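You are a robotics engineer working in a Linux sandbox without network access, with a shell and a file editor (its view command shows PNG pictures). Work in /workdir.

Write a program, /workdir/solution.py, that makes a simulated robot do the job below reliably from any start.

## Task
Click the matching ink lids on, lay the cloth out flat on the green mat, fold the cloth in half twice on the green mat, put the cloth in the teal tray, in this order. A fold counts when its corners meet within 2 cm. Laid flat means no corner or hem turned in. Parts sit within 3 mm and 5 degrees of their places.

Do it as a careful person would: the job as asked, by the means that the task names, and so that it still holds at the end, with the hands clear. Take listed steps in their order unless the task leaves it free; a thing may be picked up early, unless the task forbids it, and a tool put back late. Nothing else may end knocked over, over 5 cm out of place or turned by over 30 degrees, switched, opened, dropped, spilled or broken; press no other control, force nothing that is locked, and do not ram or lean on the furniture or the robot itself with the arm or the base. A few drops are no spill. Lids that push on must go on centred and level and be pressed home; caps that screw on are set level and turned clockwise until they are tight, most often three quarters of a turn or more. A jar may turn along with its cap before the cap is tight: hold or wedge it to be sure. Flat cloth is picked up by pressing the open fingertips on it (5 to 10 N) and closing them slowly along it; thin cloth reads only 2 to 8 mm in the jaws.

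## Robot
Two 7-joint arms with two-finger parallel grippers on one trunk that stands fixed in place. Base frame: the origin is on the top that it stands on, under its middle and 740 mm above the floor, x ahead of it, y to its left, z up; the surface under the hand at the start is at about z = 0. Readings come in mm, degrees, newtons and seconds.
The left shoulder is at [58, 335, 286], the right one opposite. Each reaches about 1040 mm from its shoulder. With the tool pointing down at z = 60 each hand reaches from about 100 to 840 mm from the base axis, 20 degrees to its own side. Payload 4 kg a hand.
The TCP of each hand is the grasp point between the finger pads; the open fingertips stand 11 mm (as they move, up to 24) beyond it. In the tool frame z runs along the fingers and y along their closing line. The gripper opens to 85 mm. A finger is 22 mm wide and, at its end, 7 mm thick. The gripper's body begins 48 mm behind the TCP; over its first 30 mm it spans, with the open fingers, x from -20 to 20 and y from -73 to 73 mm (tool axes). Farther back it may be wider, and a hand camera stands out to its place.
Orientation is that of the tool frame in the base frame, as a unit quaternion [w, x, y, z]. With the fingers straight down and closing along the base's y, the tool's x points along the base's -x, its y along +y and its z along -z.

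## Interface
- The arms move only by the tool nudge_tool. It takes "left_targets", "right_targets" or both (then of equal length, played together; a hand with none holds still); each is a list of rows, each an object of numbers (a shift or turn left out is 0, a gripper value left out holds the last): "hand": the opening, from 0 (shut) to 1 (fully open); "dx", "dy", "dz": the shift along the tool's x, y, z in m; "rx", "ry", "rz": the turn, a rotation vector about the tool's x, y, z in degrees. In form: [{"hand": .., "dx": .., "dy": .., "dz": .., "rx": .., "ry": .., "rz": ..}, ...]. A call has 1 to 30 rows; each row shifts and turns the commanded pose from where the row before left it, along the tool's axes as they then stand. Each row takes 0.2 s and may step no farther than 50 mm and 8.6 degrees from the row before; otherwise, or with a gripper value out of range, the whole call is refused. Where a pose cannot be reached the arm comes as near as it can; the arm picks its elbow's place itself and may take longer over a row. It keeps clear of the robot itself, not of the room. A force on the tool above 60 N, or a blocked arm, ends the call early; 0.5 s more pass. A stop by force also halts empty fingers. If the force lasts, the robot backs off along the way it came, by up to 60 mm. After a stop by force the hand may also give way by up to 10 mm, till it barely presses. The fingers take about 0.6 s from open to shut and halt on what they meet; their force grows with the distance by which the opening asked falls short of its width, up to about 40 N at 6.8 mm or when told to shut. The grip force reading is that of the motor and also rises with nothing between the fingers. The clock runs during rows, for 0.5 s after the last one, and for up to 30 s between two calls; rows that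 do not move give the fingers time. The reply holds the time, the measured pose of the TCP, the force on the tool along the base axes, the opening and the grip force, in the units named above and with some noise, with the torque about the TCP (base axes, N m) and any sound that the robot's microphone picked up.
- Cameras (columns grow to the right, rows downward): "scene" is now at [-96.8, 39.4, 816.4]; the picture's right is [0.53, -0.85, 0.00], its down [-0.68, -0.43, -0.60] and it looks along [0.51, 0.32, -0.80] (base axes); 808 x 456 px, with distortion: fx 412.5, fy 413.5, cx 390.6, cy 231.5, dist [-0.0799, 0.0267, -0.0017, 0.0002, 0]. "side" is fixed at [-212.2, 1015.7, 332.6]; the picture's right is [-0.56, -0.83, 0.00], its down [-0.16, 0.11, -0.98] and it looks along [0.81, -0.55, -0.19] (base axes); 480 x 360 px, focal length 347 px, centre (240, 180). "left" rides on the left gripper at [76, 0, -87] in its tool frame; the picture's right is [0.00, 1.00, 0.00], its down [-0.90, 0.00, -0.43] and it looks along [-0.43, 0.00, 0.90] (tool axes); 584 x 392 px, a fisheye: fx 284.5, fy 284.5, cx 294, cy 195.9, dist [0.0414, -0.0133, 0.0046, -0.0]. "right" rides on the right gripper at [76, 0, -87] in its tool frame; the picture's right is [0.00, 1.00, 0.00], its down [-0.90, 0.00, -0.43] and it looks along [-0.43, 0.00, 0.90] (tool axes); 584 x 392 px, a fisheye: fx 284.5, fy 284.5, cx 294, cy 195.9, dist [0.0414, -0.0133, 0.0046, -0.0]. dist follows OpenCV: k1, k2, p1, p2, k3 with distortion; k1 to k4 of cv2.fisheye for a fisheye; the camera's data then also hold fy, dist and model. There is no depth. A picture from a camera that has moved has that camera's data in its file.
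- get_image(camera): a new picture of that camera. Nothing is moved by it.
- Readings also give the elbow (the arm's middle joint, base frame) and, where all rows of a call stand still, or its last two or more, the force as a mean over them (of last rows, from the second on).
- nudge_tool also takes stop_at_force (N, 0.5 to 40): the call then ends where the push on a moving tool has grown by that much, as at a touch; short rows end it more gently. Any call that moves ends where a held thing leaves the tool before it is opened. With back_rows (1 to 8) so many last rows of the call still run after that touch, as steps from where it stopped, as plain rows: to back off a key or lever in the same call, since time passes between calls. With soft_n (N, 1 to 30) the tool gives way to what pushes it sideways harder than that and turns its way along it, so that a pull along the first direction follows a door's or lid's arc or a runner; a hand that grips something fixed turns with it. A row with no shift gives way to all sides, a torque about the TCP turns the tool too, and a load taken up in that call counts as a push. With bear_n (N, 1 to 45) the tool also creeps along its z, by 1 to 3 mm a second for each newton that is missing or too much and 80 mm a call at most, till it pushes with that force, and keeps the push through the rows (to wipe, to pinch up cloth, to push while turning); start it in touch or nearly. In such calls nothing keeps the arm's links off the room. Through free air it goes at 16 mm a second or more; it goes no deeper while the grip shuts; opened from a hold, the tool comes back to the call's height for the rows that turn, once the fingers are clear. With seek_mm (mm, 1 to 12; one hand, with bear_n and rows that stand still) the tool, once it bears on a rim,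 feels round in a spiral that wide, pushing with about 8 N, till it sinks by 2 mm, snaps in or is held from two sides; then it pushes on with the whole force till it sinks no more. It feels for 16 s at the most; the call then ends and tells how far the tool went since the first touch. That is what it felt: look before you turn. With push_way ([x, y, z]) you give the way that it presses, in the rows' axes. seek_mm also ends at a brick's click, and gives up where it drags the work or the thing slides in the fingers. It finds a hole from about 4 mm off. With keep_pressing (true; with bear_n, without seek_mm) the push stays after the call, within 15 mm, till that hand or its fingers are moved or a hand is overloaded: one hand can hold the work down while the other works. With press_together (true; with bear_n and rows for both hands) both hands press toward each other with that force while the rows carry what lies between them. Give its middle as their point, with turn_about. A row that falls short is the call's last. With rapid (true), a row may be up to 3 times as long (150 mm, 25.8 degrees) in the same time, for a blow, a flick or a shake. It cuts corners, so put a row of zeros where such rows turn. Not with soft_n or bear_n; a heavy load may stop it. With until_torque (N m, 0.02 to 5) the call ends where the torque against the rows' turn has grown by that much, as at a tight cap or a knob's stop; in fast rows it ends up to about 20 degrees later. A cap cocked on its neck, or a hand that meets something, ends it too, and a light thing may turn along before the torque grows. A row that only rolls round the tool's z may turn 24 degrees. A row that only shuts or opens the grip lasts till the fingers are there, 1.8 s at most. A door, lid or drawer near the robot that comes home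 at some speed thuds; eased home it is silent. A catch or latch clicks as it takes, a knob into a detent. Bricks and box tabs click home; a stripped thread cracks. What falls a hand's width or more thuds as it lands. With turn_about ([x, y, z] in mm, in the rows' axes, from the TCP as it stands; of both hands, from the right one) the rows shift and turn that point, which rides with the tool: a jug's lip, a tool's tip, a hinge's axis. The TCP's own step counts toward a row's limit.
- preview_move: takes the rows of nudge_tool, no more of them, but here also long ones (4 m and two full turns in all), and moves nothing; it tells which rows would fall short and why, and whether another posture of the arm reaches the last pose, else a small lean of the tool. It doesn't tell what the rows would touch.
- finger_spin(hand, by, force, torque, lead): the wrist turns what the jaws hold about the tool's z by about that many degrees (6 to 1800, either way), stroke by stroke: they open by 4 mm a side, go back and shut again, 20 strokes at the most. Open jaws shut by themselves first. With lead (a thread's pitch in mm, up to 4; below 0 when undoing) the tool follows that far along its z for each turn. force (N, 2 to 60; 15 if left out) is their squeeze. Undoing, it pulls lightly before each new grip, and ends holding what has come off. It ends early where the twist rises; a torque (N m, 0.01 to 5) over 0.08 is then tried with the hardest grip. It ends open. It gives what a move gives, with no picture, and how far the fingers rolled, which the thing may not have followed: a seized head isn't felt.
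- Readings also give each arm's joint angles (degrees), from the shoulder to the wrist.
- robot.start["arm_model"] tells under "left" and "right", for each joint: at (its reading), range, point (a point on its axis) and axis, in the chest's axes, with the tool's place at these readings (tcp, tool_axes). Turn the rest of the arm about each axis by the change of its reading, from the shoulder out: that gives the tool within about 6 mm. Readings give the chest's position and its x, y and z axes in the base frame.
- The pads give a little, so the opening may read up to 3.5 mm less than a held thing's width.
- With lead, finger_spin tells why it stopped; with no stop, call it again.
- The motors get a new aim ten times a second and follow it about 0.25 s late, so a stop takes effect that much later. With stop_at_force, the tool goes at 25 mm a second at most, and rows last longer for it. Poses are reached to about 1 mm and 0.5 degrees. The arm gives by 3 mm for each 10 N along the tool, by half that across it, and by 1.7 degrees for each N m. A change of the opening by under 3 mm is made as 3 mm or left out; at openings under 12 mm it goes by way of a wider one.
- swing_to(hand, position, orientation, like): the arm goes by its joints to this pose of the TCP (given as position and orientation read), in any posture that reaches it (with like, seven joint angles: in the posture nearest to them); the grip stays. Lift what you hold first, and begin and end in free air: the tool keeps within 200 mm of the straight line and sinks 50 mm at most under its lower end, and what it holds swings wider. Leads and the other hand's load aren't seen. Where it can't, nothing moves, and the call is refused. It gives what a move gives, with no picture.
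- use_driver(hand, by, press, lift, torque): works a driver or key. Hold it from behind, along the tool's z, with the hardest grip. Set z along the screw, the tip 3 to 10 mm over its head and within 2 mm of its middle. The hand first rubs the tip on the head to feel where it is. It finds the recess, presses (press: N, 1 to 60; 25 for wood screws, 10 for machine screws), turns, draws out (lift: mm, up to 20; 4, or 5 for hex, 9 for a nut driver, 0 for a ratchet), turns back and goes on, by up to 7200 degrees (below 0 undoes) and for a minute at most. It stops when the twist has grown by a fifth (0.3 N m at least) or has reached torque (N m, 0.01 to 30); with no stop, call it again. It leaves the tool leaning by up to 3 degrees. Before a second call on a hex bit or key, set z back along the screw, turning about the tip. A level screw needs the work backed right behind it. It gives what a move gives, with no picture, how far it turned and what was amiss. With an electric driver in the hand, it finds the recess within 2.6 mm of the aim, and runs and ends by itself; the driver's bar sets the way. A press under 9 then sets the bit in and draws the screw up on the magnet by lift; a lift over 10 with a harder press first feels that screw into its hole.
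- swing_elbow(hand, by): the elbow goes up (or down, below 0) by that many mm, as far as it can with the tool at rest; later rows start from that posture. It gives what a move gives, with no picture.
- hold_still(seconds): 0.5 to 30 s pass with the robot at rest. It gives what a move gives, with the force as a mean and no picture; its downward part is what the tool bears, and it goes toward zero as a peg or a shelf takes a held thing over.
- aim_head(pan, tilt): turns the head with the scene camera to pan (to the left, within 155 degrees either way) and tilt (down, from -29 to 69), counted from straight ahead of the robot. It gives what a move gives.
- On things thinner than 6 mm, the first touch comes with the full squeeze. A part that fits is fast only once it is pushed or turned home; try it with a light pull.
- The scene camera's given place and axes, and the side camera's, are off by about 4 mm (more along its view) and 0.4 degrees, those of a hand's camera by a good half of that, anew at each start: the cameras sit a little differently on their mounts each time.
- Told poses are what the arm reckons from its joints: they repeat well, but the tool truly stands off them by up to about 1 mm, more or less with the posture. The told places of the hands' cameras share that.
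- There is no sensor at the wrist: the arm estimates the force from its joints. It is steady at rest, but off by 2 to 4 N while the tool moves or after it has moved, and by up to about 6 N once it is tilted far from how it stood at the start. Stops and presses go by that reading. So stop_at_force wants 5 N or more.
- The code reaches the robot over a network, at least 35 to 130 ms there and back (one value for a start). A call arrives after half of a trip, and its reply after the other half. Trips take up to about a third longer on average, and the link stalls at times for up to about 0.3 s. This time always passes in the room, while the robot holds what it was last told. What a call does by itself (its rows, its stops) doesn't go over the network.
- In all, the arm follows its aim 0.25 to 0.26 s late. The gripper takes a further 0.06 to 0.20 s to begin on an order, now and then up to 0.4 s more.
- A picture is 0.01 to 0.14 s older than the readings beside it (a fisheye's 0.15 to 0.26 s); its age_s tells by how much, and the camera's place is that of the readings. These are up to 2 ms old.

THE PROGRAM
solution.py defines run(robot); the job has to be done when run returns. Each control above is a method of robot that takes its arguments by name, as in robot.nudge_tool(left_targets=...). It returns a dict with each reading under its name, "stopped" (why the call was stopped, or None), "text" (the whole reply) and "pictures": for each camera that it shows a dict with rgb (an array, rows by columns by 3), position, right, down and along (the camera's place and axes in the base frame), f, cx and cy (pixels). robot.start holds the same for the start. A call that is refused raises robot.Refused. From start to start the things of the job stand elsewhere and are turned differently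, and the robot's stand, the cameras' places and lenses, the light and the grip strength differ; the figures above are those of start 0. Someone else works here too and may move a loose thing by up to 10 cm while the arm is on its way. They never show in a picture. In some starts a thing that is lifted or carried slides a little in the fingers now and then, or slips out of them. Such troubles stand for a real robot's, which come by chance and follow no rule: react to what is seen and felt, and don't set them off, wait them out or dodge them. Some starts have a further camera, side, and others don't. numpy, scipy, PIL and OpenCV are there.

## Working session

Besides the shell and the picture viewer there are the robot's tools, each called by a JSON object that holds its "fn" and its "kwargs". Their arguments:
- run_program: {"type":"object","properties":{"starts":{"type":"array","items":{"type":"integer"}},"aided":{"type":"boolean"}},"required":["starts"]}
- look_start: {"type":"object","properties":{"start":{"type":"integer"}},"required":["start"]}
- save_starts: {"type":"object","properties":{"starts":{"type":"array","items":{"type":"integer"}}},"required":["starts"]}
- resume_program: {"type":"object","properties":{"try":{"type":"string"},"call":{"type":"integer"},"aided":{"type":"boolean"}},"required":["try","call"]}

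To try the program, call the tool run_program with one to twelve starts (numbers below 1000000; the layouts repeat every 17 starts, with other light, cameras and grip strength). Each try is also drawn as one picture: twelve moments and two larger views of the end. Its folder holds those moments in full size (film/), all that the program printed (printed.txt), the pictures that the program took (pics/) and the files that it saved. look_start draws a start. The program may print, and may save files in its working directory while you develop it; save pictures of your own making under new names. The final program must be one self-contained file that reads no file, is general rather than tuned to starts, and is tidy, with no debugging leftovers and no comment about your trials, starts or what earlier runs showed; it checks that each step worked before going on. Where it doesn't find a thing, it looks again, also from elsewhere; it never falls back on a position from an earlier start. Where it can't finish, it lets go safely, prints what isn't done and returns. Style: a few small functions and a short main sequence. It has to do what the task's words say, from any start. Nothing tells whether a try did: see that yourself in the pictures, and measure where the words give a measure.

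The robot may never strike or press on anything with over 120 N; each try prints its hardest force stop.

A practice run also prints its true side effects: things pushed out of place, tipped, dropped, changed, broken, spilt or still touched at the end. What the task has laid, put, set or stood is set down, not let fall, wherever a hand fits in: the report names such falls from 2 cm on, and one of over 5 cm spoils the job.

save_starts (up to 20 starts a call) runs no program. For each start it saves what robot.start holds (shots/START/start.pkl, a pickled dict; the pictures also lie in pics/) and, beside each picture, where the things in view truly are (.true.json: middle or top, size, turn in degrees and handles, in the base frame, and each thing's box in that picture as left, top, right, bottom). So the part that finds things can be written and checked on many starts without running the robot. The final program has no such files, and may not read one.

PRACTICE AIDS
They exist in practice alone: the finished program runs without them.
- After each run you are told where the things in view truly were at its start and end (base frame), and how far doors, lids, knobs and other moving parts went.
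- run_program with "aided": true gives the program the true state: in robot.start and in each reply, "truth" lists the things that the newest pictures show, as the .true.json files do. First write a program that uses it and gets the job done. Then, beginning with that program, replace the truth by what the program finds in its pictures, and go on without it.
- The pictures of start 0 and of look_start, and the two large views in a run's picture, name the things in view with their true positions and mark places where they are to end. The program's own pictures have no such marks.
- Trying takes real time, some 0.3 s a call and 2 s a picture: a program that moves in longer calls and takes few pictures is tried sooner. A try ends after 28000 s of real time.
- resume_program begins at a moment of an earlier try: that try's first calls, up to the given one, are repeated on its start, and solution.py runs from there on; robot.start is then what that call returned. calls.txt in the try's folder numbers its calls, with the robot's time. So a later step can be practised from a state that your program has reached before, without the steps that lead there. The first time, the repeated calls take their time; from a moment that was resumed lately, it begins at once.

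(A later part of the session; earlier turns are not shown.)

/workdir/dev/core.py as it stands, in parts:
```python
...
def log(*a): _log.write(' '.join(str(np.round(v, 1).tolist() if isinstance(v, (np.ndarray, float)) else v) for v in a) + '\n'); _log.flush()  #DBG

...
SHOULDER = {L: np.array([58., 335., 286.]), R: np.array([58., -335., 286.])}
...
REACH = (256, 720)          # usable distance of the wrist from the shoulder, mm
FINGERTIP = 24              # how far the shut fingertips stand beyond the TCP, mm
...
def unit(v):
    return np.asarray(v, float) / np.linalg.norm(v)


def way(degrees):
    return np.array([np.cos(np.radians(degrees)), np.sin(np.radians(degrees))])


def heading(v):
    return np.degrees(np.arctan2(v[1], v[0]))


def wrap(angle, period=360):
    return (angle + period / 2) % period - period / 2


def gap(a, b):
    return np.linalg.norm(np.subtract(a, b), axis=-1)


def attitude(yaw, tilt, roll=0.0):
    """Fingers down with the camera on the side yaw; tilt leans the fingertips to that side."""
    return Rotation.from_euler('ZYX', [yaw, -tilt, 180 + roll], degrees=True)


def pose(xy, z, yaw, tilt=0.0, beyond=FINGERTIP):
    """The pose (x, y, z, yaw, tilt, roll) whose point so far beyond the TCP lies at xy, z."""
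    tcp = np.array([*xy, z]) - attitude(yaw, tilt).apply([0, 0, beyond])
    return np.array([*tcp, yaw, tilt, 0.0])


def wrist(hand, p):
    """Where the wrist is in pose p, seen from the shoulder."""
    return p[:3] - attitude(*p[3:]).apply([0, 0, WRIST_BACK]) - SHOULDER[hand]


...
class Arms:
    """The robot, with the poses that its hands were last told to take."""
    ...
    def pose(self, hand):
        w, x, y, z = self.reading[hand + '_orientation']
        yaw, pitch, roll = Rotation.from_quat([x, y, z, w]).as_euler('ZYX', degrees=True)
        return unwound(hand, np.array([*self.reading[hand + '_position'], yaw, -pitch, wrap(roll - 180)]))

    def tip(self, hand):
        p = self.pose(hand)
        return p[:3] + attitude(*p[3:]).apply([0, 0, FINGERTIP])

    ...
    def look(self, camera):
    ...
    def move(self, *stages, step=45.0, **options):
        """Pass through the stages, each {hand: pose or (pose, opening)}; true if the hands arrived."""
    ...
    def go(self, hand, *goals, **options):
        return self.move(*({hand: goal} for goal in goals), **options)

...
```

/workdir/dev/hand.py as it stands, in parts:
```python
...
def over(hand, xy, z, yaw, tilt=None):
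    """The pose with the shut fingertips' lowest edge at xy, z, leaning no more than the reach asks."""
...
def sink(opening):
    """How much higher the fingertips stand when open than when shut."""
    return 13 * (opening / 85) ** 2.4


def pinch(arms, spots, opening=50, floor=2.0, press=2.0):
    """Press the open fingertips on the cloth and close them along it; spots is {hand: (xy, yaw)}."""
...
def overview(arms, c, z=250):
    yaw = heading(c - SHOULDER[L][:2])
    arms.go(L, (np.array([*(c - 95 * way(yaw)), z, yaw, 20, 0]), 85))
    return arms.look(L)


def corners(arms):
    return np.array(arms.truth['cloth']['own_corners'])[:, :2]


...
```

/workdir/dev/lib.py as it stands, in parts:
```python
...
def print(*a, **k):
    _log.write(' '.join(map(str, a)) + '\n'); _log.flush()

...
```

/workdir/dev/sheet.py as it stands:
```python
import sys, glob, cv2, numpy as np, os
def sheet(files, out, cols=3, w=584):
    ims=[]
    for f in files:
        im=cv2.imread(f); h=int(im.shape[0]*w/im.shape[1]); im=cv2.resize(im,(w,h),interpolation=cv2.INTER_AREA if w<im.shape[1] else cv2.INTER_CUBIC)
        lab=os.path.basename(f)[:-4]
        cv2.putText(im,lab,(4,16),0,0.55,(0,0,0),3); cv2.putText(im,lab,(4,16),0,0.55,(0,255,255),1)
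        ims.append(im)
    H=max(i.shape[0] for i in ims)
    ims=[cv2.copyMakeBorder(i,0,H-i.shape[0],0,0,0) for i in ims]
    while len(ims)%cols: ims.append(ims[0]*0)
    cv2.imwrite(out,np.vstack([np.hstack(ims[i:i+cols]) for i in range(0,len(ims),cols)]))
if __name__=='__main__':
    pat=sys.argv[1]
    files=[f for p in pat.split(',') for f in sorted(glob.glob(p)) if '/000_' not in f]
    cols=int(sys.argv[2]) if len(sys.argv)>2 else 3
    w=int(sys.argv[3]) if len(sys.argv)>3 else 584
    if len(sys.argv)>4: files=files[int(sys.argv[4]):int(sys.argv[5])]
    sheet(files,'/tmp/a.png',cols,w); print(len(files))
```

View /tmp/a.png

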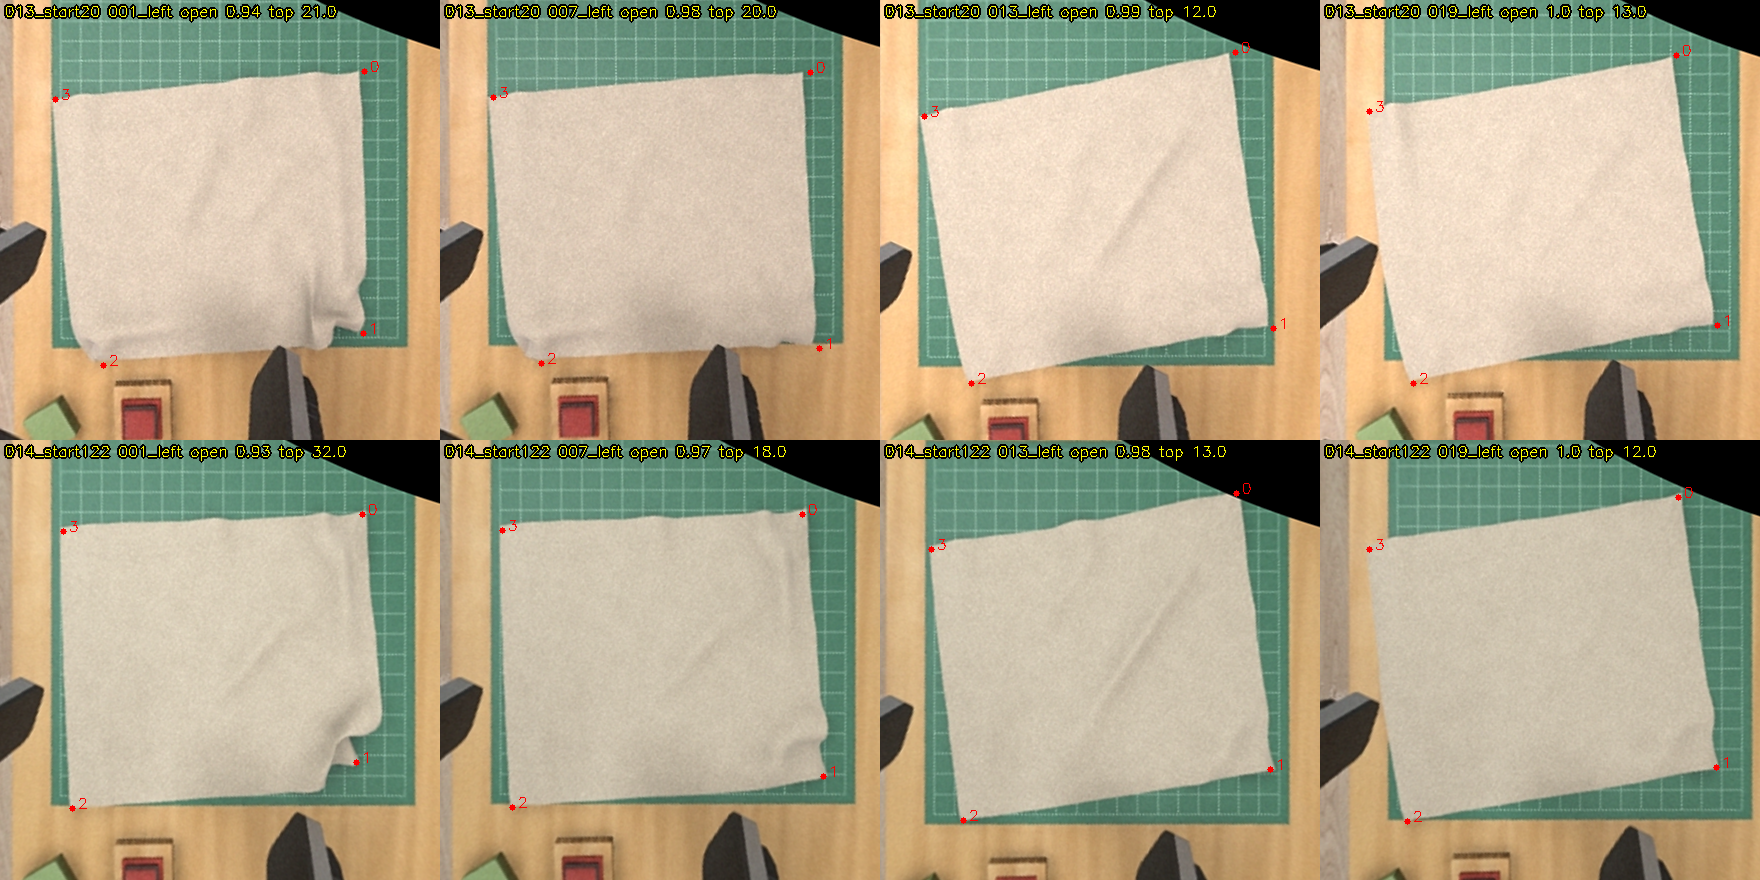

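```bash
cd /workdir; python3 - <<'EOF'
import json,numpy as np
for s in range(17):
    T={}
    import glob
    for f in glob.glob(f'shots/{s}/pics/*.true.json'):
        for t in json.load(open(f))['things']: T[t['name']]=t
    M=np.array(T['green mat']['top'][:2]); A=np.array([[.7071,.7071],[-.7071,.7071]])
    f=lambda p:np.round(A@(np.array(p[:2])-M)).astype(int).tolist()
    bl=T['ink pad block']
    print(s,M,'block',f(bl['centre']),bl['yaw'],'tray',f(T['cloth tray']['top']) if 'cloth tray' in T else None, T['cloth tray']['size'],'cloth',f(T['cloth']['centre']),[f(c)+[int(c[2])] for c in T['cloth']['own_corners']],T['green mat']['size'])
EOF
cat > dev/e6.py <<'EOF'

M = np.array([641., 535.])
A = lambda a, bb: M + a * way(45) + bb * way(135)
def both_drag(arms, moves, force=5, floor=3.0):
    yaws = {h: 45 if h == L else 50 for h in moves}
    tilt = {h: max(over(h, xy, floor - 6, yaws[h])[4] for xy in moves[h]) for h in moves}
    at = lambda i, z: {h: (over(h, moves[h][i], z, yaws[h], tilt[h]), 0) for h in moves}
    arms.move(at(0, 60))
    arms.move(at(0, 10), at(0, floor - 0.3 * force), step=15)
    arms.move(at(1, floor - 0.3 * force), step=8)
    arms.move(at(1, 60))

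def run(robot):
    b = Arms(robot)
    b.look(L)
    k = corners(b)
    e = unit(k[0] - k[1]); n = np.array([-e[1], e[0]])
    both_drag(b, {L: (k[0] - 20 * e + 20 * n, A(105, -145)), R: (k[1] + 20 * e + 20 * n, A(-125, -145))})
    b.go(R, pose((450, 100), 200, 50))
    overview(b, M)
    k = corners(b)
    e = unit(k[0] - k[1]); n = np.array([-e[1], e[0]]); yaw = heading(e)
    inset, off = 17, 10
    P = {L: k[0] - inset * e + off * n, R: k[1] + inset * e + off * n}
    Q = {L: k[3] - inset * e - 30 * n, R: k[2] + inset * e - 30 * n}
    b.move({h: over(h, P[h], 100, yaw) for h in P})
    log('GRIP', pinch(b, {h: (P[h], yaw) for h in P}))
    b.look(L); b.look(R)
    H = 110
    arc = [{h: over(h, P[h] + (Q[h] - P[h]) * (1 - np.cos(t)) / 2, 8 + H * np.sin(t), yaw) for h in P} for t in np.linspace(0, np.pi, 17)]
    b.move(*arc[:9])
    b.look('side')
    b.move(*arc[9:])
    b.look(L); b.look(R)
    b.move({h: (b.aim[h], 40) for h in P})
    b.look(L); b.look(R)
    b.move({h: b.aim[h] + [0, 0, 60, 0, 0, 0] for h in P})
    b.go(R, pose((450, 100), 200, 50))
    overview(b, M)
EOF
cat dev/core.py dev/hand.py dev/e6.py > solution.py; tail -3 runs/014_start122/calls.txt
```

```text
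0 [677. 500.] block [-313, 68] -143.0 tray [319, 78] [204.0, 224.0] cloth [-325, -119] [[-327, -173, 3], [-440, -157, 9], [-358, 12, 1], [-218, -129, 40]] [380.0, 360.0]
1 [677. 500.] block [-351, 93] 52.0 tray [326, 9] [204.0, 224.0] cloth [-342, -162] [[-332, -247, 1], [-431, -248, 1], [-441, -86, 15], [-238, -91, 2]] [380.0, 360.0]
2 [641. 535.] block [-223, 49] -151.0 tray [315, 48] [204.0, 224.0] cloth [-307, -112] [[-317, -191, 1], [-397, -147, 3], [-373, -4, 22], [-249, -136, 3]] [380.0, 360.0]
3 [641. 535.] block [-317, 86] -134.0 tray [329, 73] [204.0, 224.0] cloth [-305, -164] [[-317, -230, 1], [-406, -197, 1], [-361, -62, 1], [-160, -134, 4]] [380.0, 360.0]
4 [677. 500.] block [-338, 48] -137.0 tray [322, 38] [204.0, 224.0] cloth [-326, -151] [[-338, -205, 3], [-445, -184, 20], [-349, -13, 17], [-258, -180, 38]] [380.0, 360.0]
5 [677. 500.] block [-317, 47] -136.0 tray [315, 21] [204.0, 224.0] cloth [-319, -168] [[-310, -241, 1], [-411, -220, 1], [-385, -72, 9], [-217, -142, 3]] [380.0, 360.0]
6 [677. 500.] block [-316, 45] -132.0 tray [321, 10] [204.0, 224.0] cloth [-349, -112] [[-332, -192, 1], [-432, -172, 1], [-433, -19, 1], [-233, -87, 2]] [380.0, 360.0]
7 [677. 500.] block [-316, 56] 54.0 tray [315, 21] [204.0, 224.0] cloth [-308, -111] [[-317, -190, 1], [-398, -146, 3], [-373, -4, 22], [-250, -136, 3]] [380.0, 360.0]
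8 [677. 500.] block [-324, 44] -133.0 tray [326, 21] [204.0, 224.0] cloth [-299, -179] [[-316, -252, 1], [-400, -202, 1], [-351, -60, 1], [-139, -151, 20]] [380.0, 360.0]
9 [677. 500.] block [-206, 42] -114.0 tray [315, 21] [204.0, 224.0] cloth [-308, -111] [[-317, -190, 1], [-398, -146, 3], [-373, -4, 22], [-250, -136, 3]] [380.0, 360.0]
10 [677. 500.] block [-202, 30] -152.0 tray [315, 21] [204.0, 224.0] cloth [-308, -111] [[-317, -190, 1], [-398, -146, 3], [-373, -4, 22], [-250, -136, 3]] [380.0, 360.0]
11 [641. 464.] block [-333, 46] -135.0 tray [327, 45] [204.0, 224.0] cloth [-305, -165] [[-286, -240, 3], [-387, -223, 1], [-399, -83, 15], [-196, -124, 2]] [380.0, 360.0]
12 [677. 500.] block [-317, 78] -140.0 tray [318, 33] [204.0, 224.0] cloth [-335, -140] [[-337, -206, 1], [-448, -204, 1], [-372, -47, 1], [-187, -165, 7]] [380.0, 360.0]
13 [677. 500.] block [-344, 69] -141.0 tray [315, 21] [204.0, 224.0] cloth [-308, -111] [[-317, -190, 1], [-398, -146, 3], [-373, -4, 22], [-250, -136, 3]] [380.0, 360.0]
14 [606. 500.] block [-369, 48] 50.0 tray [323, 73] [204.0, 224.0] cloth [-307, -112] [[-317, -191, 1], [-398, -146, 3], [-373, -4, 22], [-250, -136, 3]] [380.0, 360.0]
15 [641. 464.] block [-306, 64] -131.0 tray [324, 35] [204.0, 224.0] cloth [-288, -154] [[-267, -238, 1], [-370, -261, 1], [-390, -81, 24], [-194, -74, 2]] [380.0, 360.0]
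16 [641. 535.] block [-276, 55] -131.0 tray [315, 20] [204.0, 224.0] cloth [-307, -112] [[-317, -191, 1], [-397, -147, 3], [-373, -4, 22], [-249, -136, 3]] [380.0, 360.0]
40 83.4 s nudge_tool
41 85.8 s nudge_tool
42 85.9 s get_image
```

{"fn": "resume_program", "kwargs": {"try": "014_start122", "call": 42, "aided": true}}

```text
start 122: the program ran to its end; ended at 138 s after 26 calls; force stops 0; side effects: none; picture: runs/015_start122/film.png
truly, at the start (base frame, mm): ink pad block middle [356.0, 371.0, 13.0], turned -134.0 degrees; red ink pad lid middle [211.0, 338.0, 8.0], turned -61.0 degrees; green ink pad lid middle [330.0, 474.0, 8.0], turned -105.0 degrees; blue ink pad lid middle [279.0, 420.0, 8.0], turned 149.0 degrees; cloth middle [541.0, 203.0, 19.0], its own corners [[579.0, 148.0, 1.0], [493.0, 109.0, 1.0], [429.0, 236.0, 1.0], [623.0, 327.0, 4.0]], 33% lying open; green mat top [641.0, 535.0, 2.0], turned -135.0 degrees; cloth tray top [822.0, 819.0, 4.0], turned -135.0 degrees
truly, at the end (base frame, mm): ink pad block middle [356.0, 371.0, 13.0], turned -134.0 degrees; red ink pad lid middle [211.0, 338.0, 8.0], turned -61.0 degrees; green ink pad lid middle [330.0, 474.0, 8.0], turned -105.0 degrees; blue ink pad lid middle [279.0, 420.0, 8.0], turned 149.0 degrees; cloth middle [573.0, 569.0, 5.0], its own corners [[646.0, 693.0, 16.0], [455.0, 503.0, 21.0], [436.0, 506.0, 3.0], [623.0, 707.0, 3.0]], 44% lying open; green mat top [641.0, 535.0, 2.0], turned -135.0 degrees; cloth tray top [822.0, 819.0, 4.0], turned -135.0 degrees
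```

```bash
cd /workdir; cat runs/015_start122/log.txt | cut -c1-230; ls runs/015_start122/pics; python3 dev/sheet.py 'runs/015_start122/pics/*.png' 4 480
```

```text
[1] picture left [[807.0, 551.0, 11.0], [647.0, 335.0, 5.0], [391.0, 515.0, 3.0], [557.0, 735.0, 1.0]] 1.0 12.0
[2] t=89.1 l n=8 p=[775.2, 542.3, 86.9, 45.0, 12.9, -0.0] F=[1.8, 1.0, 0.3] w=0.0 gf=34.6 r n=8 p=[632.4, 354.1, 87.9, 50.1, 35.0, 0.1] F=[-1.6, -0.6, -1.4] w=0.0 gf=35.1 
[3] t=90.7 l n=5 p=[774.8, 542.6, 28.6, 45.0, 12.9, 0.1] F=[0.0, 0.9, -0.4] w=0.0 gf=34.5 r n=5 p=[632.3, 353.8, 30.0, 50.1, 35.0, 0.1] F=[-1.4, 0.3, -0.6] w=0.0 gf=35.1 
[4] t=93.4 l n=7 p=[813.6, 503.0, 29.2, 45.0, 13.0, 0.1] F=[-0.7, 2.1, 2.7] w=0.0 gf=33.7 r n=7 p=[644.7, 334.3, 28.7, 50.1, 35.0, 0.1] F=[-1.8, -0.7, 0.1] w=0.0 gf=34.8 
[5] t=95.3 l n=2 p=[814.2, 502.6, 85.4, 45.0, 12.9, -0.0] F=[1.7, 1.9, 0.2] w=0.0 gf=34.0 r n=2 p=[644.9, 334.4, 85.7, 50.1, 35.0, 0.1] F=[-2.7, 0.7, -1.9] w=0.0 gf=34.6 
[6] t=98.2 r n=8 p=[449.9, 100.2, 224.6, 50.2, 0.2, 0.2] F=[-1.1, -1.5, -0.2] w=0.0 gf=34.8 
[7] t=100.5 l n=7 p=[551.0, 503.2, 249.8, 19.0, 20.1, 0.1] F=[1.7, 0.9, -0.5] w=85.1 gf=0.0 
[8] picture left [[842.0, 509.0, 12.0], [652.0, 324.0, 5.0], [423.0, 532.0, 3.0], [615.0, 726.0, 3.0]] 1.0 16.0
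[9] t=103.1 l n=8 p=[818.4, 498.8, 125.4, 43.9, 17.1, 0.3] F=[1.0, -0.6, 0.0] w=85.1 gf=0.1 r n=8 p=[645.9, 333.7, 126.7, 44.5, 35.8, -0.1] F=[-0.4, -1.1, -1.8] w=0.0 gf=35.1 
[10] t=104.2 l n=2 p=[818.6, 500.2, 78.7, 44.3, 14.1, 0.1] F=[1.1, 1.1, 0.5] w=50.5 gf=0.1 r n=2 p=[646.7, 334.4, 78.5, 44.2, 33.9, 0.3] F=[-2.4, 0.5, -0.5] w=50.5 gf=0.0 
[11] t=105.4 l n=3 p=[819.4, 499.9, 25.9, 44.3, 14.1, 0.1] F=[2.1, 0.1, 3.0] w=50.5 gf=1.3 r n=3 p=[646.7, 334.6, 24.8, 44.4, 34.2, 0.2] F=[0.3, -0.5, -0.1] w=50.9 gf=0.3 
[12] t=123.4 l n=9 p=[819.3, 499.6, 28.6, 44.2, 14.3, 0.0] F=[-0.1, 0.6, 4.6] w=1.9 gf=13.0 r n=9 p=[646.8, 334.7, 27.5, 44.1, 34.2, 0.5] F=[-2.0, 1.1, -0.3] w=1.9 gf=44.7 
GRIP [1.9, 1.9]
[13] picture left [[835.0, 514.0, 18.0], [646.0, 335.0, 8.0], [438.0, 503.0, 3.0], [620.0, 709.0, 3.0]] 0.9 23.0
[14] picture right [[835.0, 514.0, 18.0], [646.0, 335.0, 8.0], [438.0, 503.0, 3.0], [620.0, 709.0, 3.0]] 0.9 23.0
[15] t=126.8 l n=9 p=[723.8, 596.0, 143.3, 44.1, 2.8, -0.0] F=[0.3, 0.9, -0.9] w=1.9 gf=13.1 r n=9 p=[545.1, 421.4, 144.4, 44.6, 39.0, -0.1] F=[-0.5, -0.4, -1.4] w=1.9 gf=44.2 
[16] picture side [[738.0, 609.0, 128.0], [545.0, 422.0, 125.0], [437.0, 504.0, 3.0], [623.0, 707.0, 3.0]] 0.5 140.0
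[17] t=129.9 l n=8 p=[624.5, 692.4, 32.7, 44.2, 0.0, 0.1] F=[1.1, 1.3, 0.2] w=1.9 gf=12.9 r n=8 p=[442.5, 508.8, 33.4, 44.0, 49.0, 0.4] F=[-1.5, -2.0, -1.0] w=1.9 gf=44.9 
[18] picture left [[637.0, 704.0, 17.0], [445.0, 512.0, 14.0], [436.0, 505.0, 3.0], [622.0, 706.0, 3.0]] 0.4 30.0
[19] picture right [[637.0, 704.0, 17.0], [445.0, 512.0, 14.0], [436.0, 505.0, 3.0], [622.0, 707.0, 3.0]] 0.4 30.0
[20] t=132.0 l n=1 p=[624.7, 692.6, 33.1, 44.2, 0.1, 0.2] F=[1.4, 0.7, -1.0] w=39.9 gf=0.0 r n=1 p=[442.2, 509.4, 33.6, 44.0, 49.1, 0.3] F=[-2.1, 0.5, -1.4] w=39.9 gf=0.0 
[21] picture left [[646.0, 693.0, 15.0], [455.0, 503.0, 21.0], [436.0, 506.0, 3.0], [623.0, 707.0, 3.0]] 0.4 31.0
[22] picture right [[646.0, 693.0, 15.0], [455.0, 503.0, 21.0], [436.0, 506.0, 3.0], [623.0, 707.0, 3.0]] 0.4 31.0
[23] t=133.2 l n=2 p=[624.6, 691.9, 94.0, 44.2, 0.0, 0.1] F=[1.1, -0.8, 1.3] w=39.9 gf=0.0 r n=2 p=[441.0, 509.9, 93.9, 43.9, 48.8, 0.5] F=[-2.5, -1.9, -2.8] w=39.9 gf=0.0 
[24] t=135.9 r n=10 p=[449.7, 100.1, 225.2, 50.3, 0.2, 0.2] F=[0.3, 0.9, 1.2] w=39.9 gf=0.1 
[25] t=137.8 l n=6 p=[551.6, 502.8, 251.5, 18.9, 20.1, 0.0] F=[0.6, 1.4, 0.3] w=85.1 gf=0.1 
[26] picture left [[646.0, 693.0, 16.0], [455.0, 503.0, 21.0], [436.0, 506.0, 3.0], [623.0, 707.0, 3.0]] 0.4 31.0
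058_left.json
058_left.png
059_left.json
059_left.png
069_left.json
069_left.png
075_left.json
075_left.png
076_right.json
076_right.png
078_side.json
078_side.png
080_left.json
080_left.png
082_right.json
082_right.png
084_left.json
084_left.png
085_right.json
085_right.png
090_left.json
090_left.png
11
```

View /tmp/a.png

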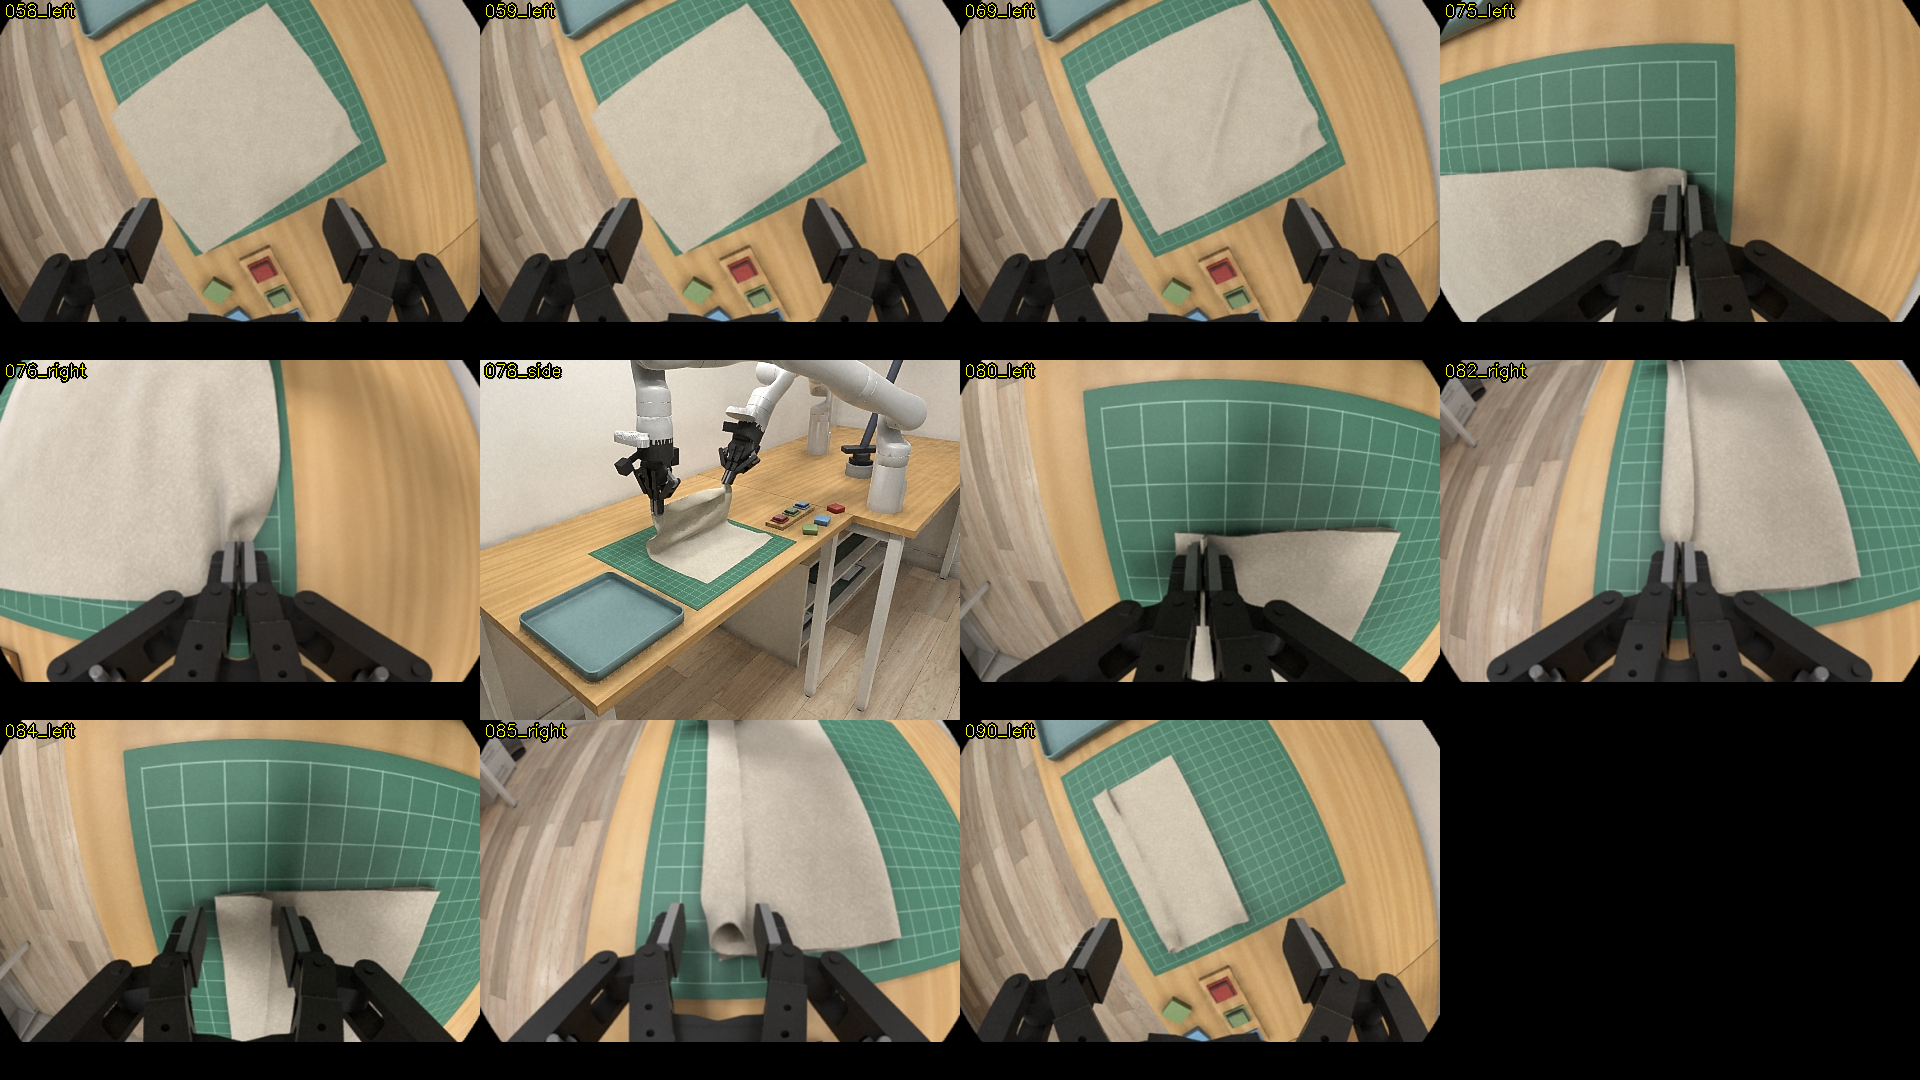

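```bash
cd /workdir; sed -n 54,64p runs/015_start122/calls.txt; cat > dev/e6.py <<'EOF'

M = np.array([641., 535.])
A = lambda a, bb: M + a * way(45) + bb * way(135)

def run(robot):
    b = Arms(robot)
    P = {h: b.tip(h)[:2] for h in (L, R)}
    yaw = 44.2; n = way(yaw + 90)
    tilt = {L: 0, R: 49}
    at = lambda d, z, w: {h: (over(h, P[h] + d * n, z - sink(w), yaw, tilt[h]), w) for h in P}
    b.move(at(-18, 8, 0))
    b.move(at(-18 + 10, 8, 20))
    b.look(L); b.look(R)
    b.move(at(15, 8, 30), step=10)
    b.look(L); b.look(R)
    b.move(at(35, 8, 30), step=10)
    b.look(L); b.look(R)
    b.move(at(55, 8, 30), step=10)
    b.look(L); b.look(R)
    b.move({h: b.aim[h] + [0, 0, 60, 0, 0, 0] for h in P})
    b.go(R, pose((450, 100), 200, 50))
    overview(b, M)
EOF
cat dev/core.py dev/hand.py dev/e6.py > solution.py
```

```text
54 123.4 s nudge_tool
55 123.5 s get_image
56 123.6 s get_image
57 126.8 s nudge_tool
58 126.9 s get_image
59 129.9 s nudge_tool
60 129.9 s get_image
61 130.0 s get_image
62 132.0 s nudge_tool
63 132.1 s get_image
64 132.2 s get_image
```

{"fn": "resume_program", "kwargs": {"try": "015_start122", "call": 61, "aided": true}}

```text
start 122: the program ran to its end; ended at 146 s after 17 calls; force stops 0; side effects: none; picture: runs/016_start122/film.png
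truly, at the start (base frame, mm): ink pad block middle [356.0, 371.0, 13.0], turned -134.0 degrees; red ink pad lid middle [211.0, 338.0, 8.0], turned -61.0 degrees; green ink pad lid middle [330.0, 474.0, 8.0], turned -105.0 degrees; blue ink pad lid middle [279.0, 420.0, 8.0], turned 149.0 degrees; cloth middle [541.0, 203.0, 19.0], its own corners [[579.0, 148.0, 1.0], [493.0, 109.0, 1.0], [429.0, 236.0, 1.0], [623.0, 327.0, 4.0]], 33% lying open; green mat top [641.0, 535.0, 2.0], turned -135.0 degrees; cloth tray top [822.0, 819.0, 4.0], turned -135.0 degrees
truly, at the end (base frame, mm): ink pad block middle [356.0, 371.0, 13.0], turned -134.0 degrees; red ink pad lid middle [211.0, 338.0, 8.0], turned -61.0 degrees; green ink pad lid middle [330.0, 474.0, 8.0], turned -105.0 degrees; blue ink pad lid middle [279.0, 420.0, 8.0], turned 149.0 degrees; cloth middle [566.0, 575.0, 6.0], its own corners [[596.0, 737.0, 12.0], [414.0, 540.0, 15.0], [436.0, 506.0, 3.0], [629.0, 702.0, 3.0]], 53% lying open; green mat top [641.0, 535.0, 2.0], turned -135.0 degrees; cloth tray top [822.0, 819.0, 4.0], turned -135.0 degrees
```

```bash
cd /workdir; cat runs/016_start122/log.txt | cut -c1-200; python3 dev/sheet.py 'runs/016_start122/pics/*.png' 4 440 1 20
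```

```text
[1] t=131.8 l n=1 p=[636.2, 679.8, 32.0, 44.3, 0.0, -0.3] F=[0.5, 1.3, 1.6] w=1.9 gf=13.0 r n=1 p=[453.7, 497.5, 31.9, 44.6, 48.8, -0.5] F=[-1.9, 0.1, -1.0] w=1.9 gf=45.1 
[2] t=133.1 l n=1 p=[629.4, 686.8, 31.2, 44.3, 0.0, -0.3] F=[0.3, 0.1, -1.6] w=20.1 gf=0.1 r n=1 p=[446.5, 503.7, 31.5, 44.6, 48.8, -0.6] F=[-1.6, -1.3, -2.3] w=20.1 gf=0.1 
[3] picture left [[646.0, 690.0, 24.0], [455.0, 502.0, 22.0], [436.0, 506.0, 3.0], [633.0, 699.0, 3.0]] 0.4 36.0
[4] picture right [[646.0, 690.0, 24.0], [455.0, 502.0, 22.0], [436.0, 506.0, 3.0], [633.0, 699.0, 3.0]] 0.4 36.0
[5] t=135.2 l n=3 p=[613.3, 703.3, 30.6, 44.3, 0.0, -0.3] F=[2.1, -0.4, -1.5] w=30.0 gf=0.1 r n=3 p=[430.7, 520.8, 30.9, 44.6, 48.8, -0.5] F=[-0.6, -2.0, -2.2] w=30.0 gf=0.0 
[6] picture left [[632.0, 704.0, 26.0], [440.0, 515.0, 23.0], [436.0, 506.0, 3.0], [630.0, 701.0, 3.0]] 0.5 28.0
[7] picture right [[632.0, 704.0, 26.0], [440.0, 515.0, 23.0], [436.0, 506.0, 3.0], [630.0, 701.0, 3.0]] 0.5 28.0
[8] t=136.6 l n=3 p=[599.5, 716.7, 30.4, 44.3, 0.0, -0.3] F=[0.3, 0.5, -0.1] w=30.0 gf=0.1 r n=3 p=[414.9, 527.7, 31.0, 44.7, 48.9, -0.6] F=[0.9, -0.2, -3.8] w=30.0 gf=0.1 
[9] picture left [[612.0, 723.0, 14.0], [415.0, 541.0, 15.0], [436.0, 506.0, 3.0], [629.0, 702.0, 3.0]] 0.5 21.0
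[10] picture right [[612.0, 723.0, 13.0], [415.0, 541.0, 15.0], [436.0, 506.0, 3.0], [629.0, 702.0, 3.0]] 0.5 21.0
[11] t=138.1 l n=3 p=[585.0, 731.9, 31.0, 44.3, 0.0, -0.3] F=[0.0, 0.5, 0.8] w=30.0 gf=0.2 r n=3 p=[398.6, 532.3, 31.2, 44.7, 48.9, -0.6] F=[0.1, -0.9, -1.5] w=30.0 gf=0.0 
[12] picture left [[601.0, 738.0, 3.0], [414.0, 540.0, 15.0], [436.0, 506.0, 3.0], [629.0, 702.0, 3.0]] 0.5 27.0
[13] picture right [[601.0, 738.0, 3.0], [414.0, 540.0, 15.0], [436.0, 506.0, 3.0], [629.0, 702.0, 3.0]] 0.5 27.0
[14] t=140.2 l n=2 p=[585.4, 731.8, 90.8, 44.3, 0.0, -0.3] F=[0.4, 1.0, 1.1] w=30.0 gf=0.1 r n=2 p=[398.4, 531.5, 89.3, 44.6, 49.1, -0.3] F=[-1.9, 1.0, -2.4] w=30.0 gf=0.1 
[15] t=143.2 r n=11 p=[449.0, 101.2, 224.4, 50.2, 0.2, 0.2] F=[0.0, -0.8, -0.4] w=30.0 gf=0.2 
[16] t=145.3 l n=7 p=[550.7, 504.4, 250.2, 19.1, 20.1, 0.0] F=[0.8, 1.1, -0.9] w=85.1 gf=0.0 
[17] picture left [[596.0, 737.0, 12.0], [414.0, 540.0, 15.0], [436.0, 506.0, 3.0], [629.0, 702.0, 3.0]] 0.5 26.0
9
```

View /tmp/a.png

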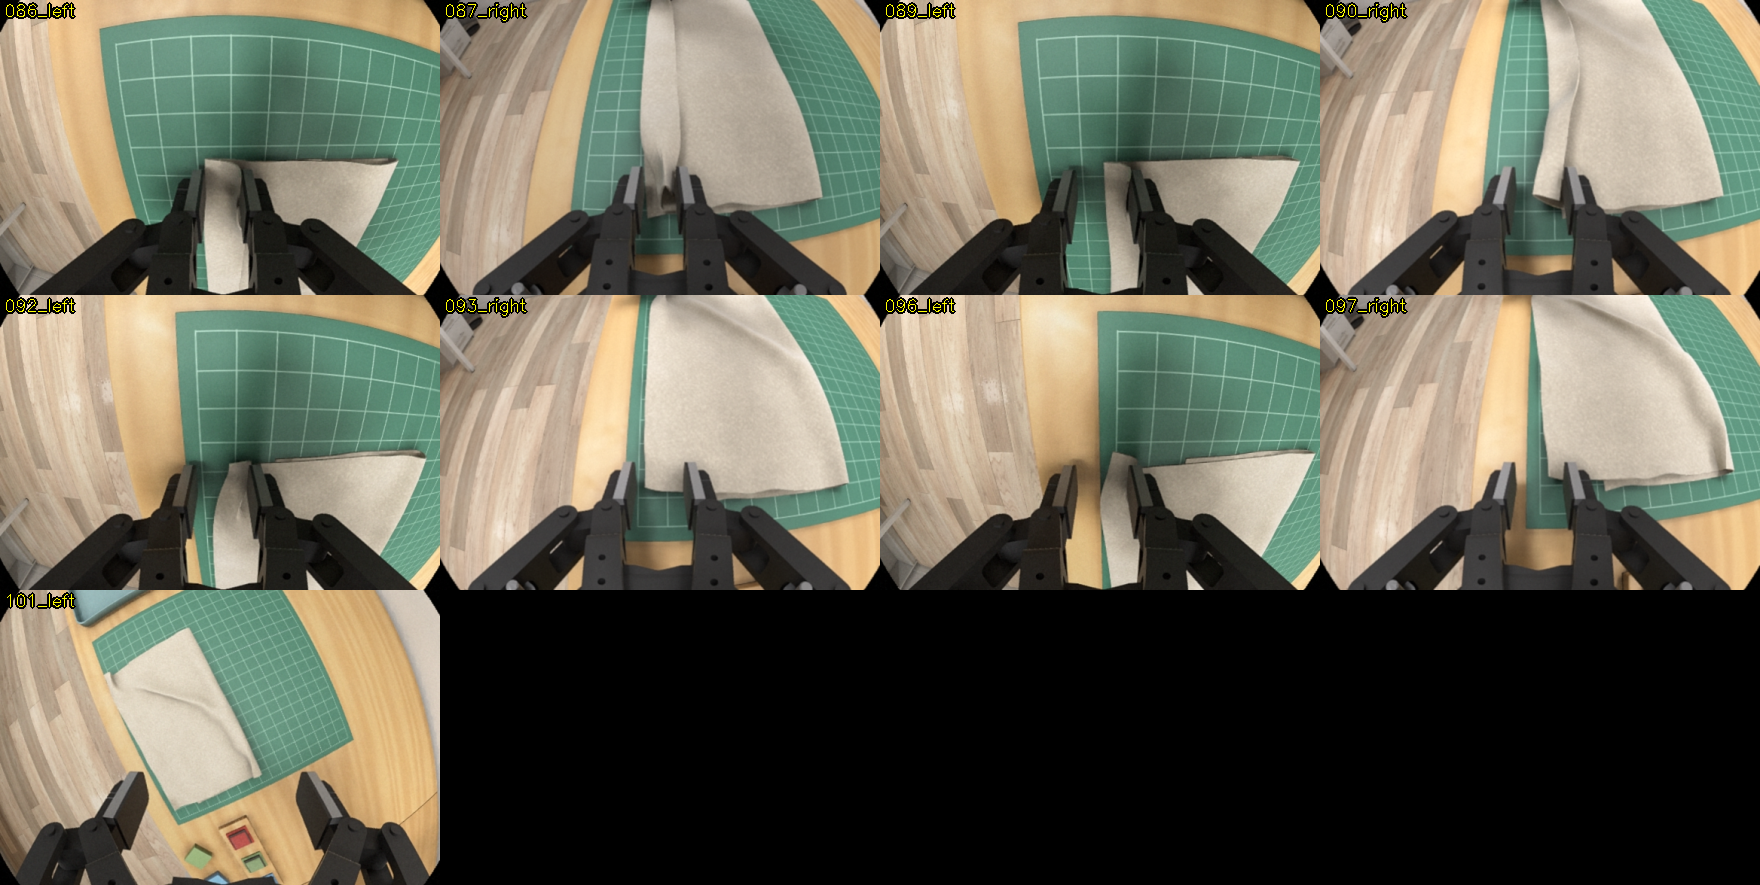

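```bash
cd /workdir; cat >> dev/hand.py <<'EOF'


def leaning(hand, xy, z, yaw, opening=0, lean=None):
    """The pose with the lowest fingertip edge at z, leaning away from the shoulder as the reach asks."""
    outward = way(heading(np.subtract(xy, SHOULDER[hand][:2])) - 90)
    for angle in [lean] if lean is not None else range(0, 80):
        turn = Rotation.from_rotvec([*outward * angle, 0], degrees=True) * attitude(yaw, 0)
        low = np.abs(turn.as_matrix()[2, :2]) @ (11, opening / 2 + 4)
        y, pitch, roll = turn.as_euler('ZYX', degrees=True)
        p = np.array([*(np.array([*xy, z + low]) - turn.apply([0, 0, FINGERTIP - sink(opening)])), y, -pitch, wrap(roll - 180)])
        if np.linalg.norm(wrist(hand, p)) <= REACH[1]:
            break
    return p


def turn_over(arms, corner, out0, target, out1, bite=38, short=50, sweep=40, height=None, floor=2.0, top=8, looks=False):
    """out0, out1: headings in which the corner points at first and at last."""
    start = corner - (bite - 25) * way(out0)
    end = target - short * way(out1)
    turn = wrap(out1 + 180 - out0)
    radial = heading((start + end) / 2 - SHOULDER[L][:2])
    yaw = min((out0 + 90, out0 - 90), key=lambda y: abs(wrap(y + turn / 2 - radial)))
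    arms.go(L, over(L, start, 90, yaw))
    log('GRIP', pinch(arms, {L: (start, yaw)}, floor=floor))
    if looks: arms.look(L)
    height = height or 0.36 * gap(start, end)
    arc = [leaning(L, start + (end - start) * (1 - np.cos(t)) / 2, top + height * np.sin(t), yaw + turn * t / np.pi) for t in np.linspace(0, np.pi, 17)]
    arms.go(L, *arc)
    if looks: arms.look(L)
    at = lambda d, z, w: (leaning(L, end + d * way(out1), z, yaw + turn, w), w)
    arms.go(L, at(10, top, 20))
    if looks: arms.look(L)
    arms.go(L, at(15 + sweep, top, 30), step=10)
    if looks: arms.look(L)
    arms.go(L, at(15 + sweep, 60, 30))
EOF
cat > dev/e6.py <<'EOF'

M = np.array([641., 535.])
A = lambda a, bb: M + a * way(45) + bb * way(135)

def run(robot):
    b = Arms(robot)
    b.look(L)
    k = corners(b)
    diag = lambda k, i: heading(unit(k[i] - k[i - 1]) + unit(k[i] - k[(i + 1) % 4]))
    # near to far: 1 -> 0, then 2 -> 3
    turn_over(b, k[1], diag(k, 1), k[0], diag(k, 0), looks=True)
    overview(b, M)
    k2 = corners(b); E = (k[2] + k[3]) / 2
    out = heading(unit(k2[2] - k2[1]) + unit(k2[2] - E))
    turn_over(b, k2[2], out, k2[3], diag(k, 3), looks=True)
    overview(b, M)
EOF
cat dev/core.py dev/hand.py dev/e6.py > solution.py; sed -n 50p runs/015_start122/calls.txt
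```

```text
50 100.6 s get_image
```

{"fn": "resume_program", "kwargs": {"try": "015_start122", "call": 50, "aided": true}}

```text
start 122: the program ran to its end; ended at 144 s after 29 calls; force stops 0; side effects: none; picture: runs/017_start122/film.png
truly, at the start (base frame, mm): ink pad block middle [356.0, 371.0, 13.0], turned -134.0 degrees; red ink pad lid middle [211.0, 338.0, 8.0], turned -61.0 degrees; green ink pad lid middle [330.0, 474.0, 8.0], turned -105.0 degrees; blue ink pad lid middle [279.0, 420.0, 8.0], turned 149.0 degrees; cloth middle [541.0, 203.0, 19.0], its own corners [[579.0, 148.0, 1.0], [493.0, 109.0, 1.0], [429.0, 236.0, 1.0], [623.0, 327.0, 4.0]], 33% lying open; green mat top [641.0, 535.0, 2.0], turned -135.0 degrees; cloth tray top [822.0, 819.0, 4.0], turned -135.0 degrees
truly, at the end (base frame, mm): ink pad block middle [356.0, 371.0, 13.0], turned -134.0 degrees; red ink pad lid middle [211.0, 338.0, 8.0], turned -61.0 degrees; green ink pad lid middle [330.0, 474.0, 8.0], turned -105.0 degrees; blue ink pad lid middle [279.0, 420.0, 8.0], turned 149.0 degrees; cloth middle [688.0, 575.0, 7.0], its own corners [[838.0, 497.0, 10.0], [809.0, 516.0, 31.0], [633.0, 719.0, 3.0], [612.0, 712.0, 3.0]], 46% lying open; green mat top [641.0, 535.0, 2.0], turned -135.0 degrees; cloth tray top [822.0, 819.0, 4.0], turned -135.0 degrees
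```

```bash
cd /workdir; cat runs/017_start122/log.txt | cut -c1-160; python3 dev/sheet.py 'runs/017_start122/pics/*.png' 5 380 2 20
```

```text
[1] picture left [[842.0, 509.0, 12.0], [652.0, 324.0, 5.0], [423.0, 532.0, 3.0], [615.0, 726.0, 3.0]] 1.0 16.0
[2] t=103.3 l n=6 p=[650.4, 336.9, 114.8, 0.7, -0.1, -0.2] F=[-0.2, 0.3, -0.4] w=85.1 gf=0.1 
[3] t=105.3 l n=1 p=[651.2, 336.2, 76.9, 0.7, -0.1, -0.2] F=[2.0, 1.2, -0.9] w=50.5 gf=0.1 
[4] t=106.5 l n=3 p=[651.8, 335.8, 24.1, 0.7, 0.1, -0.0] F=[0.5, -0.9, 5.9] w=50.5 gf=0.8 
[5] t=110.8 l n=9 p=[652.6, 337.9, 27.4, 0.9, 0.0, 0.1] F=[0.9, 2.8, 3.6] w=2.3 gf=45.1 
GRIP [2.3]
[6] picture left [[843.0, 505.0, 11.0], [647.0, 337.0, 7.0], [425.0, 524.0, 3.0], [615.0, 721.0, 3.0]] 1.0 19.0
[7] t=115.0 l n=17 p=[789.0, 507.1, 32.3, -89.9, -1.5, 6.5] F=[2.2, 1.1, -1.5] w=2.3 gf=44.6 
[8] picture left [[843.0, 501.0, 12.0], [791.0, 514.0, 12.0], [521.0, 493.0, 38.0], [613.0, 715.0, 3.0]] 0.6 38.0
[9] t=116.3 l n=1 p=[797.7, 507.1, 33.8, -89.7, -1.8, 7.7] F=[-0.3, 1.3, -1.3] w=20.5 gf=0.1 
[10] picture left [[843.0, 501.0, 12.0], [792.0, 516.0, 23.0], [521.0, 479.0, 31.0], [613.0, 715.0, 3.0]] 0.6 33.0
[11] t=118.2 l n=5 p=[840.2, 506.3, 35.8, -89.3, -3.3, 15.5] F=[0.6, 1.4, -0.2] w=30.4 gf=0.1 
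[12] picture left [[851.0, 505.0, 8.0], [836.0, 518.0, 24.0], [556.0, 527.0, 20.0], [611.0, 711.0, 3.0]] 0.5 37.0
[13] t=119.5 l n=2 p=[840.2, 506.5, 88.3, -89.4, -3.6, 16.5] F=[1.6, 0.5, -0.5] w=30.4 gf=0.2 
[14] t=123.2 l n=14 p=[550.4, 503.7, 250.5, 18.9, 19.9, -0.4] F=[1.5, 0.6, 0.2] w=85.1 gf=0.1 
[15] picture left [[850.0, 506.0, 10.0], [825.0, 516.0, 33.0], [556.0, 528.0, 17.0], [611.0, 711.0, 3.0]] 0.5 36.0
[16] t=125.5 l n=8 p=[563.2, 537.6, 113.4, -36.6, -0.1, -0.4] F=[-0.2, -0.1, 0.9] w=85.1 gf=0.0 
[17] t=126.8 l n=1 p=[562.9, 538.1, 76.1, -36.5, -0.1, -0.3] F=[0.6, -1.4, -0.5] w=50.5 gf=0.1 
[18] t=127.9 l n=3 p=[563.5, 538.6, 24.1, -36.4, -0.1, -0.0] F=[0.3, 1.1, 5.3] w=50.9 gf=1.0 
[19] t=132.2 l n=9 p=[564.0, 539.0, 27.1, -36.1, 0.0, 0.4] F=[0.5, 2.2, 6.6] w=2.3 gf=44.6 
GRIP [2.3]
[20] picture left [[850.0, 506.0, 11.0], [820.0, 520.0, 31.0], [565.0, 538.0, 18.0], [609.0, 707.0, 3.0]] 0.5 32.0
[21] t=136.3 l n=17 p=[611.5, 661.1, 32.4, 0.6, -0.0, -0.1] F=[-0.6, 1.8, 1.0] w=2.3 gf=44.4 
[22] picture left [[839.0, 497.0, 10.0], [808.0, 516.0, 32.0], [613.0, 661.0, 24.0], [612.0, 711.0, 3.0]] 0.4 37.0
[23] t=137.7 l n=1 p=[611.4, 670.3, 31.6, 0.6, -0.2, -0.2] F=[0.8, -0.4, 0.0] w=20.5 gf=0.0 
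[24] picture left [[838.0, 497.0, 10.0], [809.0, 516.0, 31.0], [619.0, 678.0, 18.0], [612.0, 711.0, 3.0]] 0.4 33.0
[25] t=139.4 l n=5 p=[609.8, 715.8, 31.0, 0.6, -0.2, -0.2] F=[1.7, 0.7, 1.3] w=30.4 gf=0.1 
[26] picture left [[838.0, 497.0, 10.0], [809.0, 516.0, 31.0], [633.0, 719.0, 3.0], [612.0, 712.0, 3.0]] 0.5 33.0
[27] t=140.6 l n=2 p=[611.0, 715.7, 83.9, 0.6, -0.1, -0.1] F=[-0.5, 0.1, -0.9] w=30.4 gf=0.0 
[28] t=143.4 l n=7 p=[551.6, 504.8, 250.9, 18.8, 19.9, -0.0] F=[1.5, 0.4, -1.1] w=84.7 gf=0.0 
[29] picture left [[838.0, 497.0, 10.0], [809.0, 516.0, 31.0], [633.0, 719.0, 3.0], [612.0, 712.0, 3.0]] 0.5 33.0
10
```

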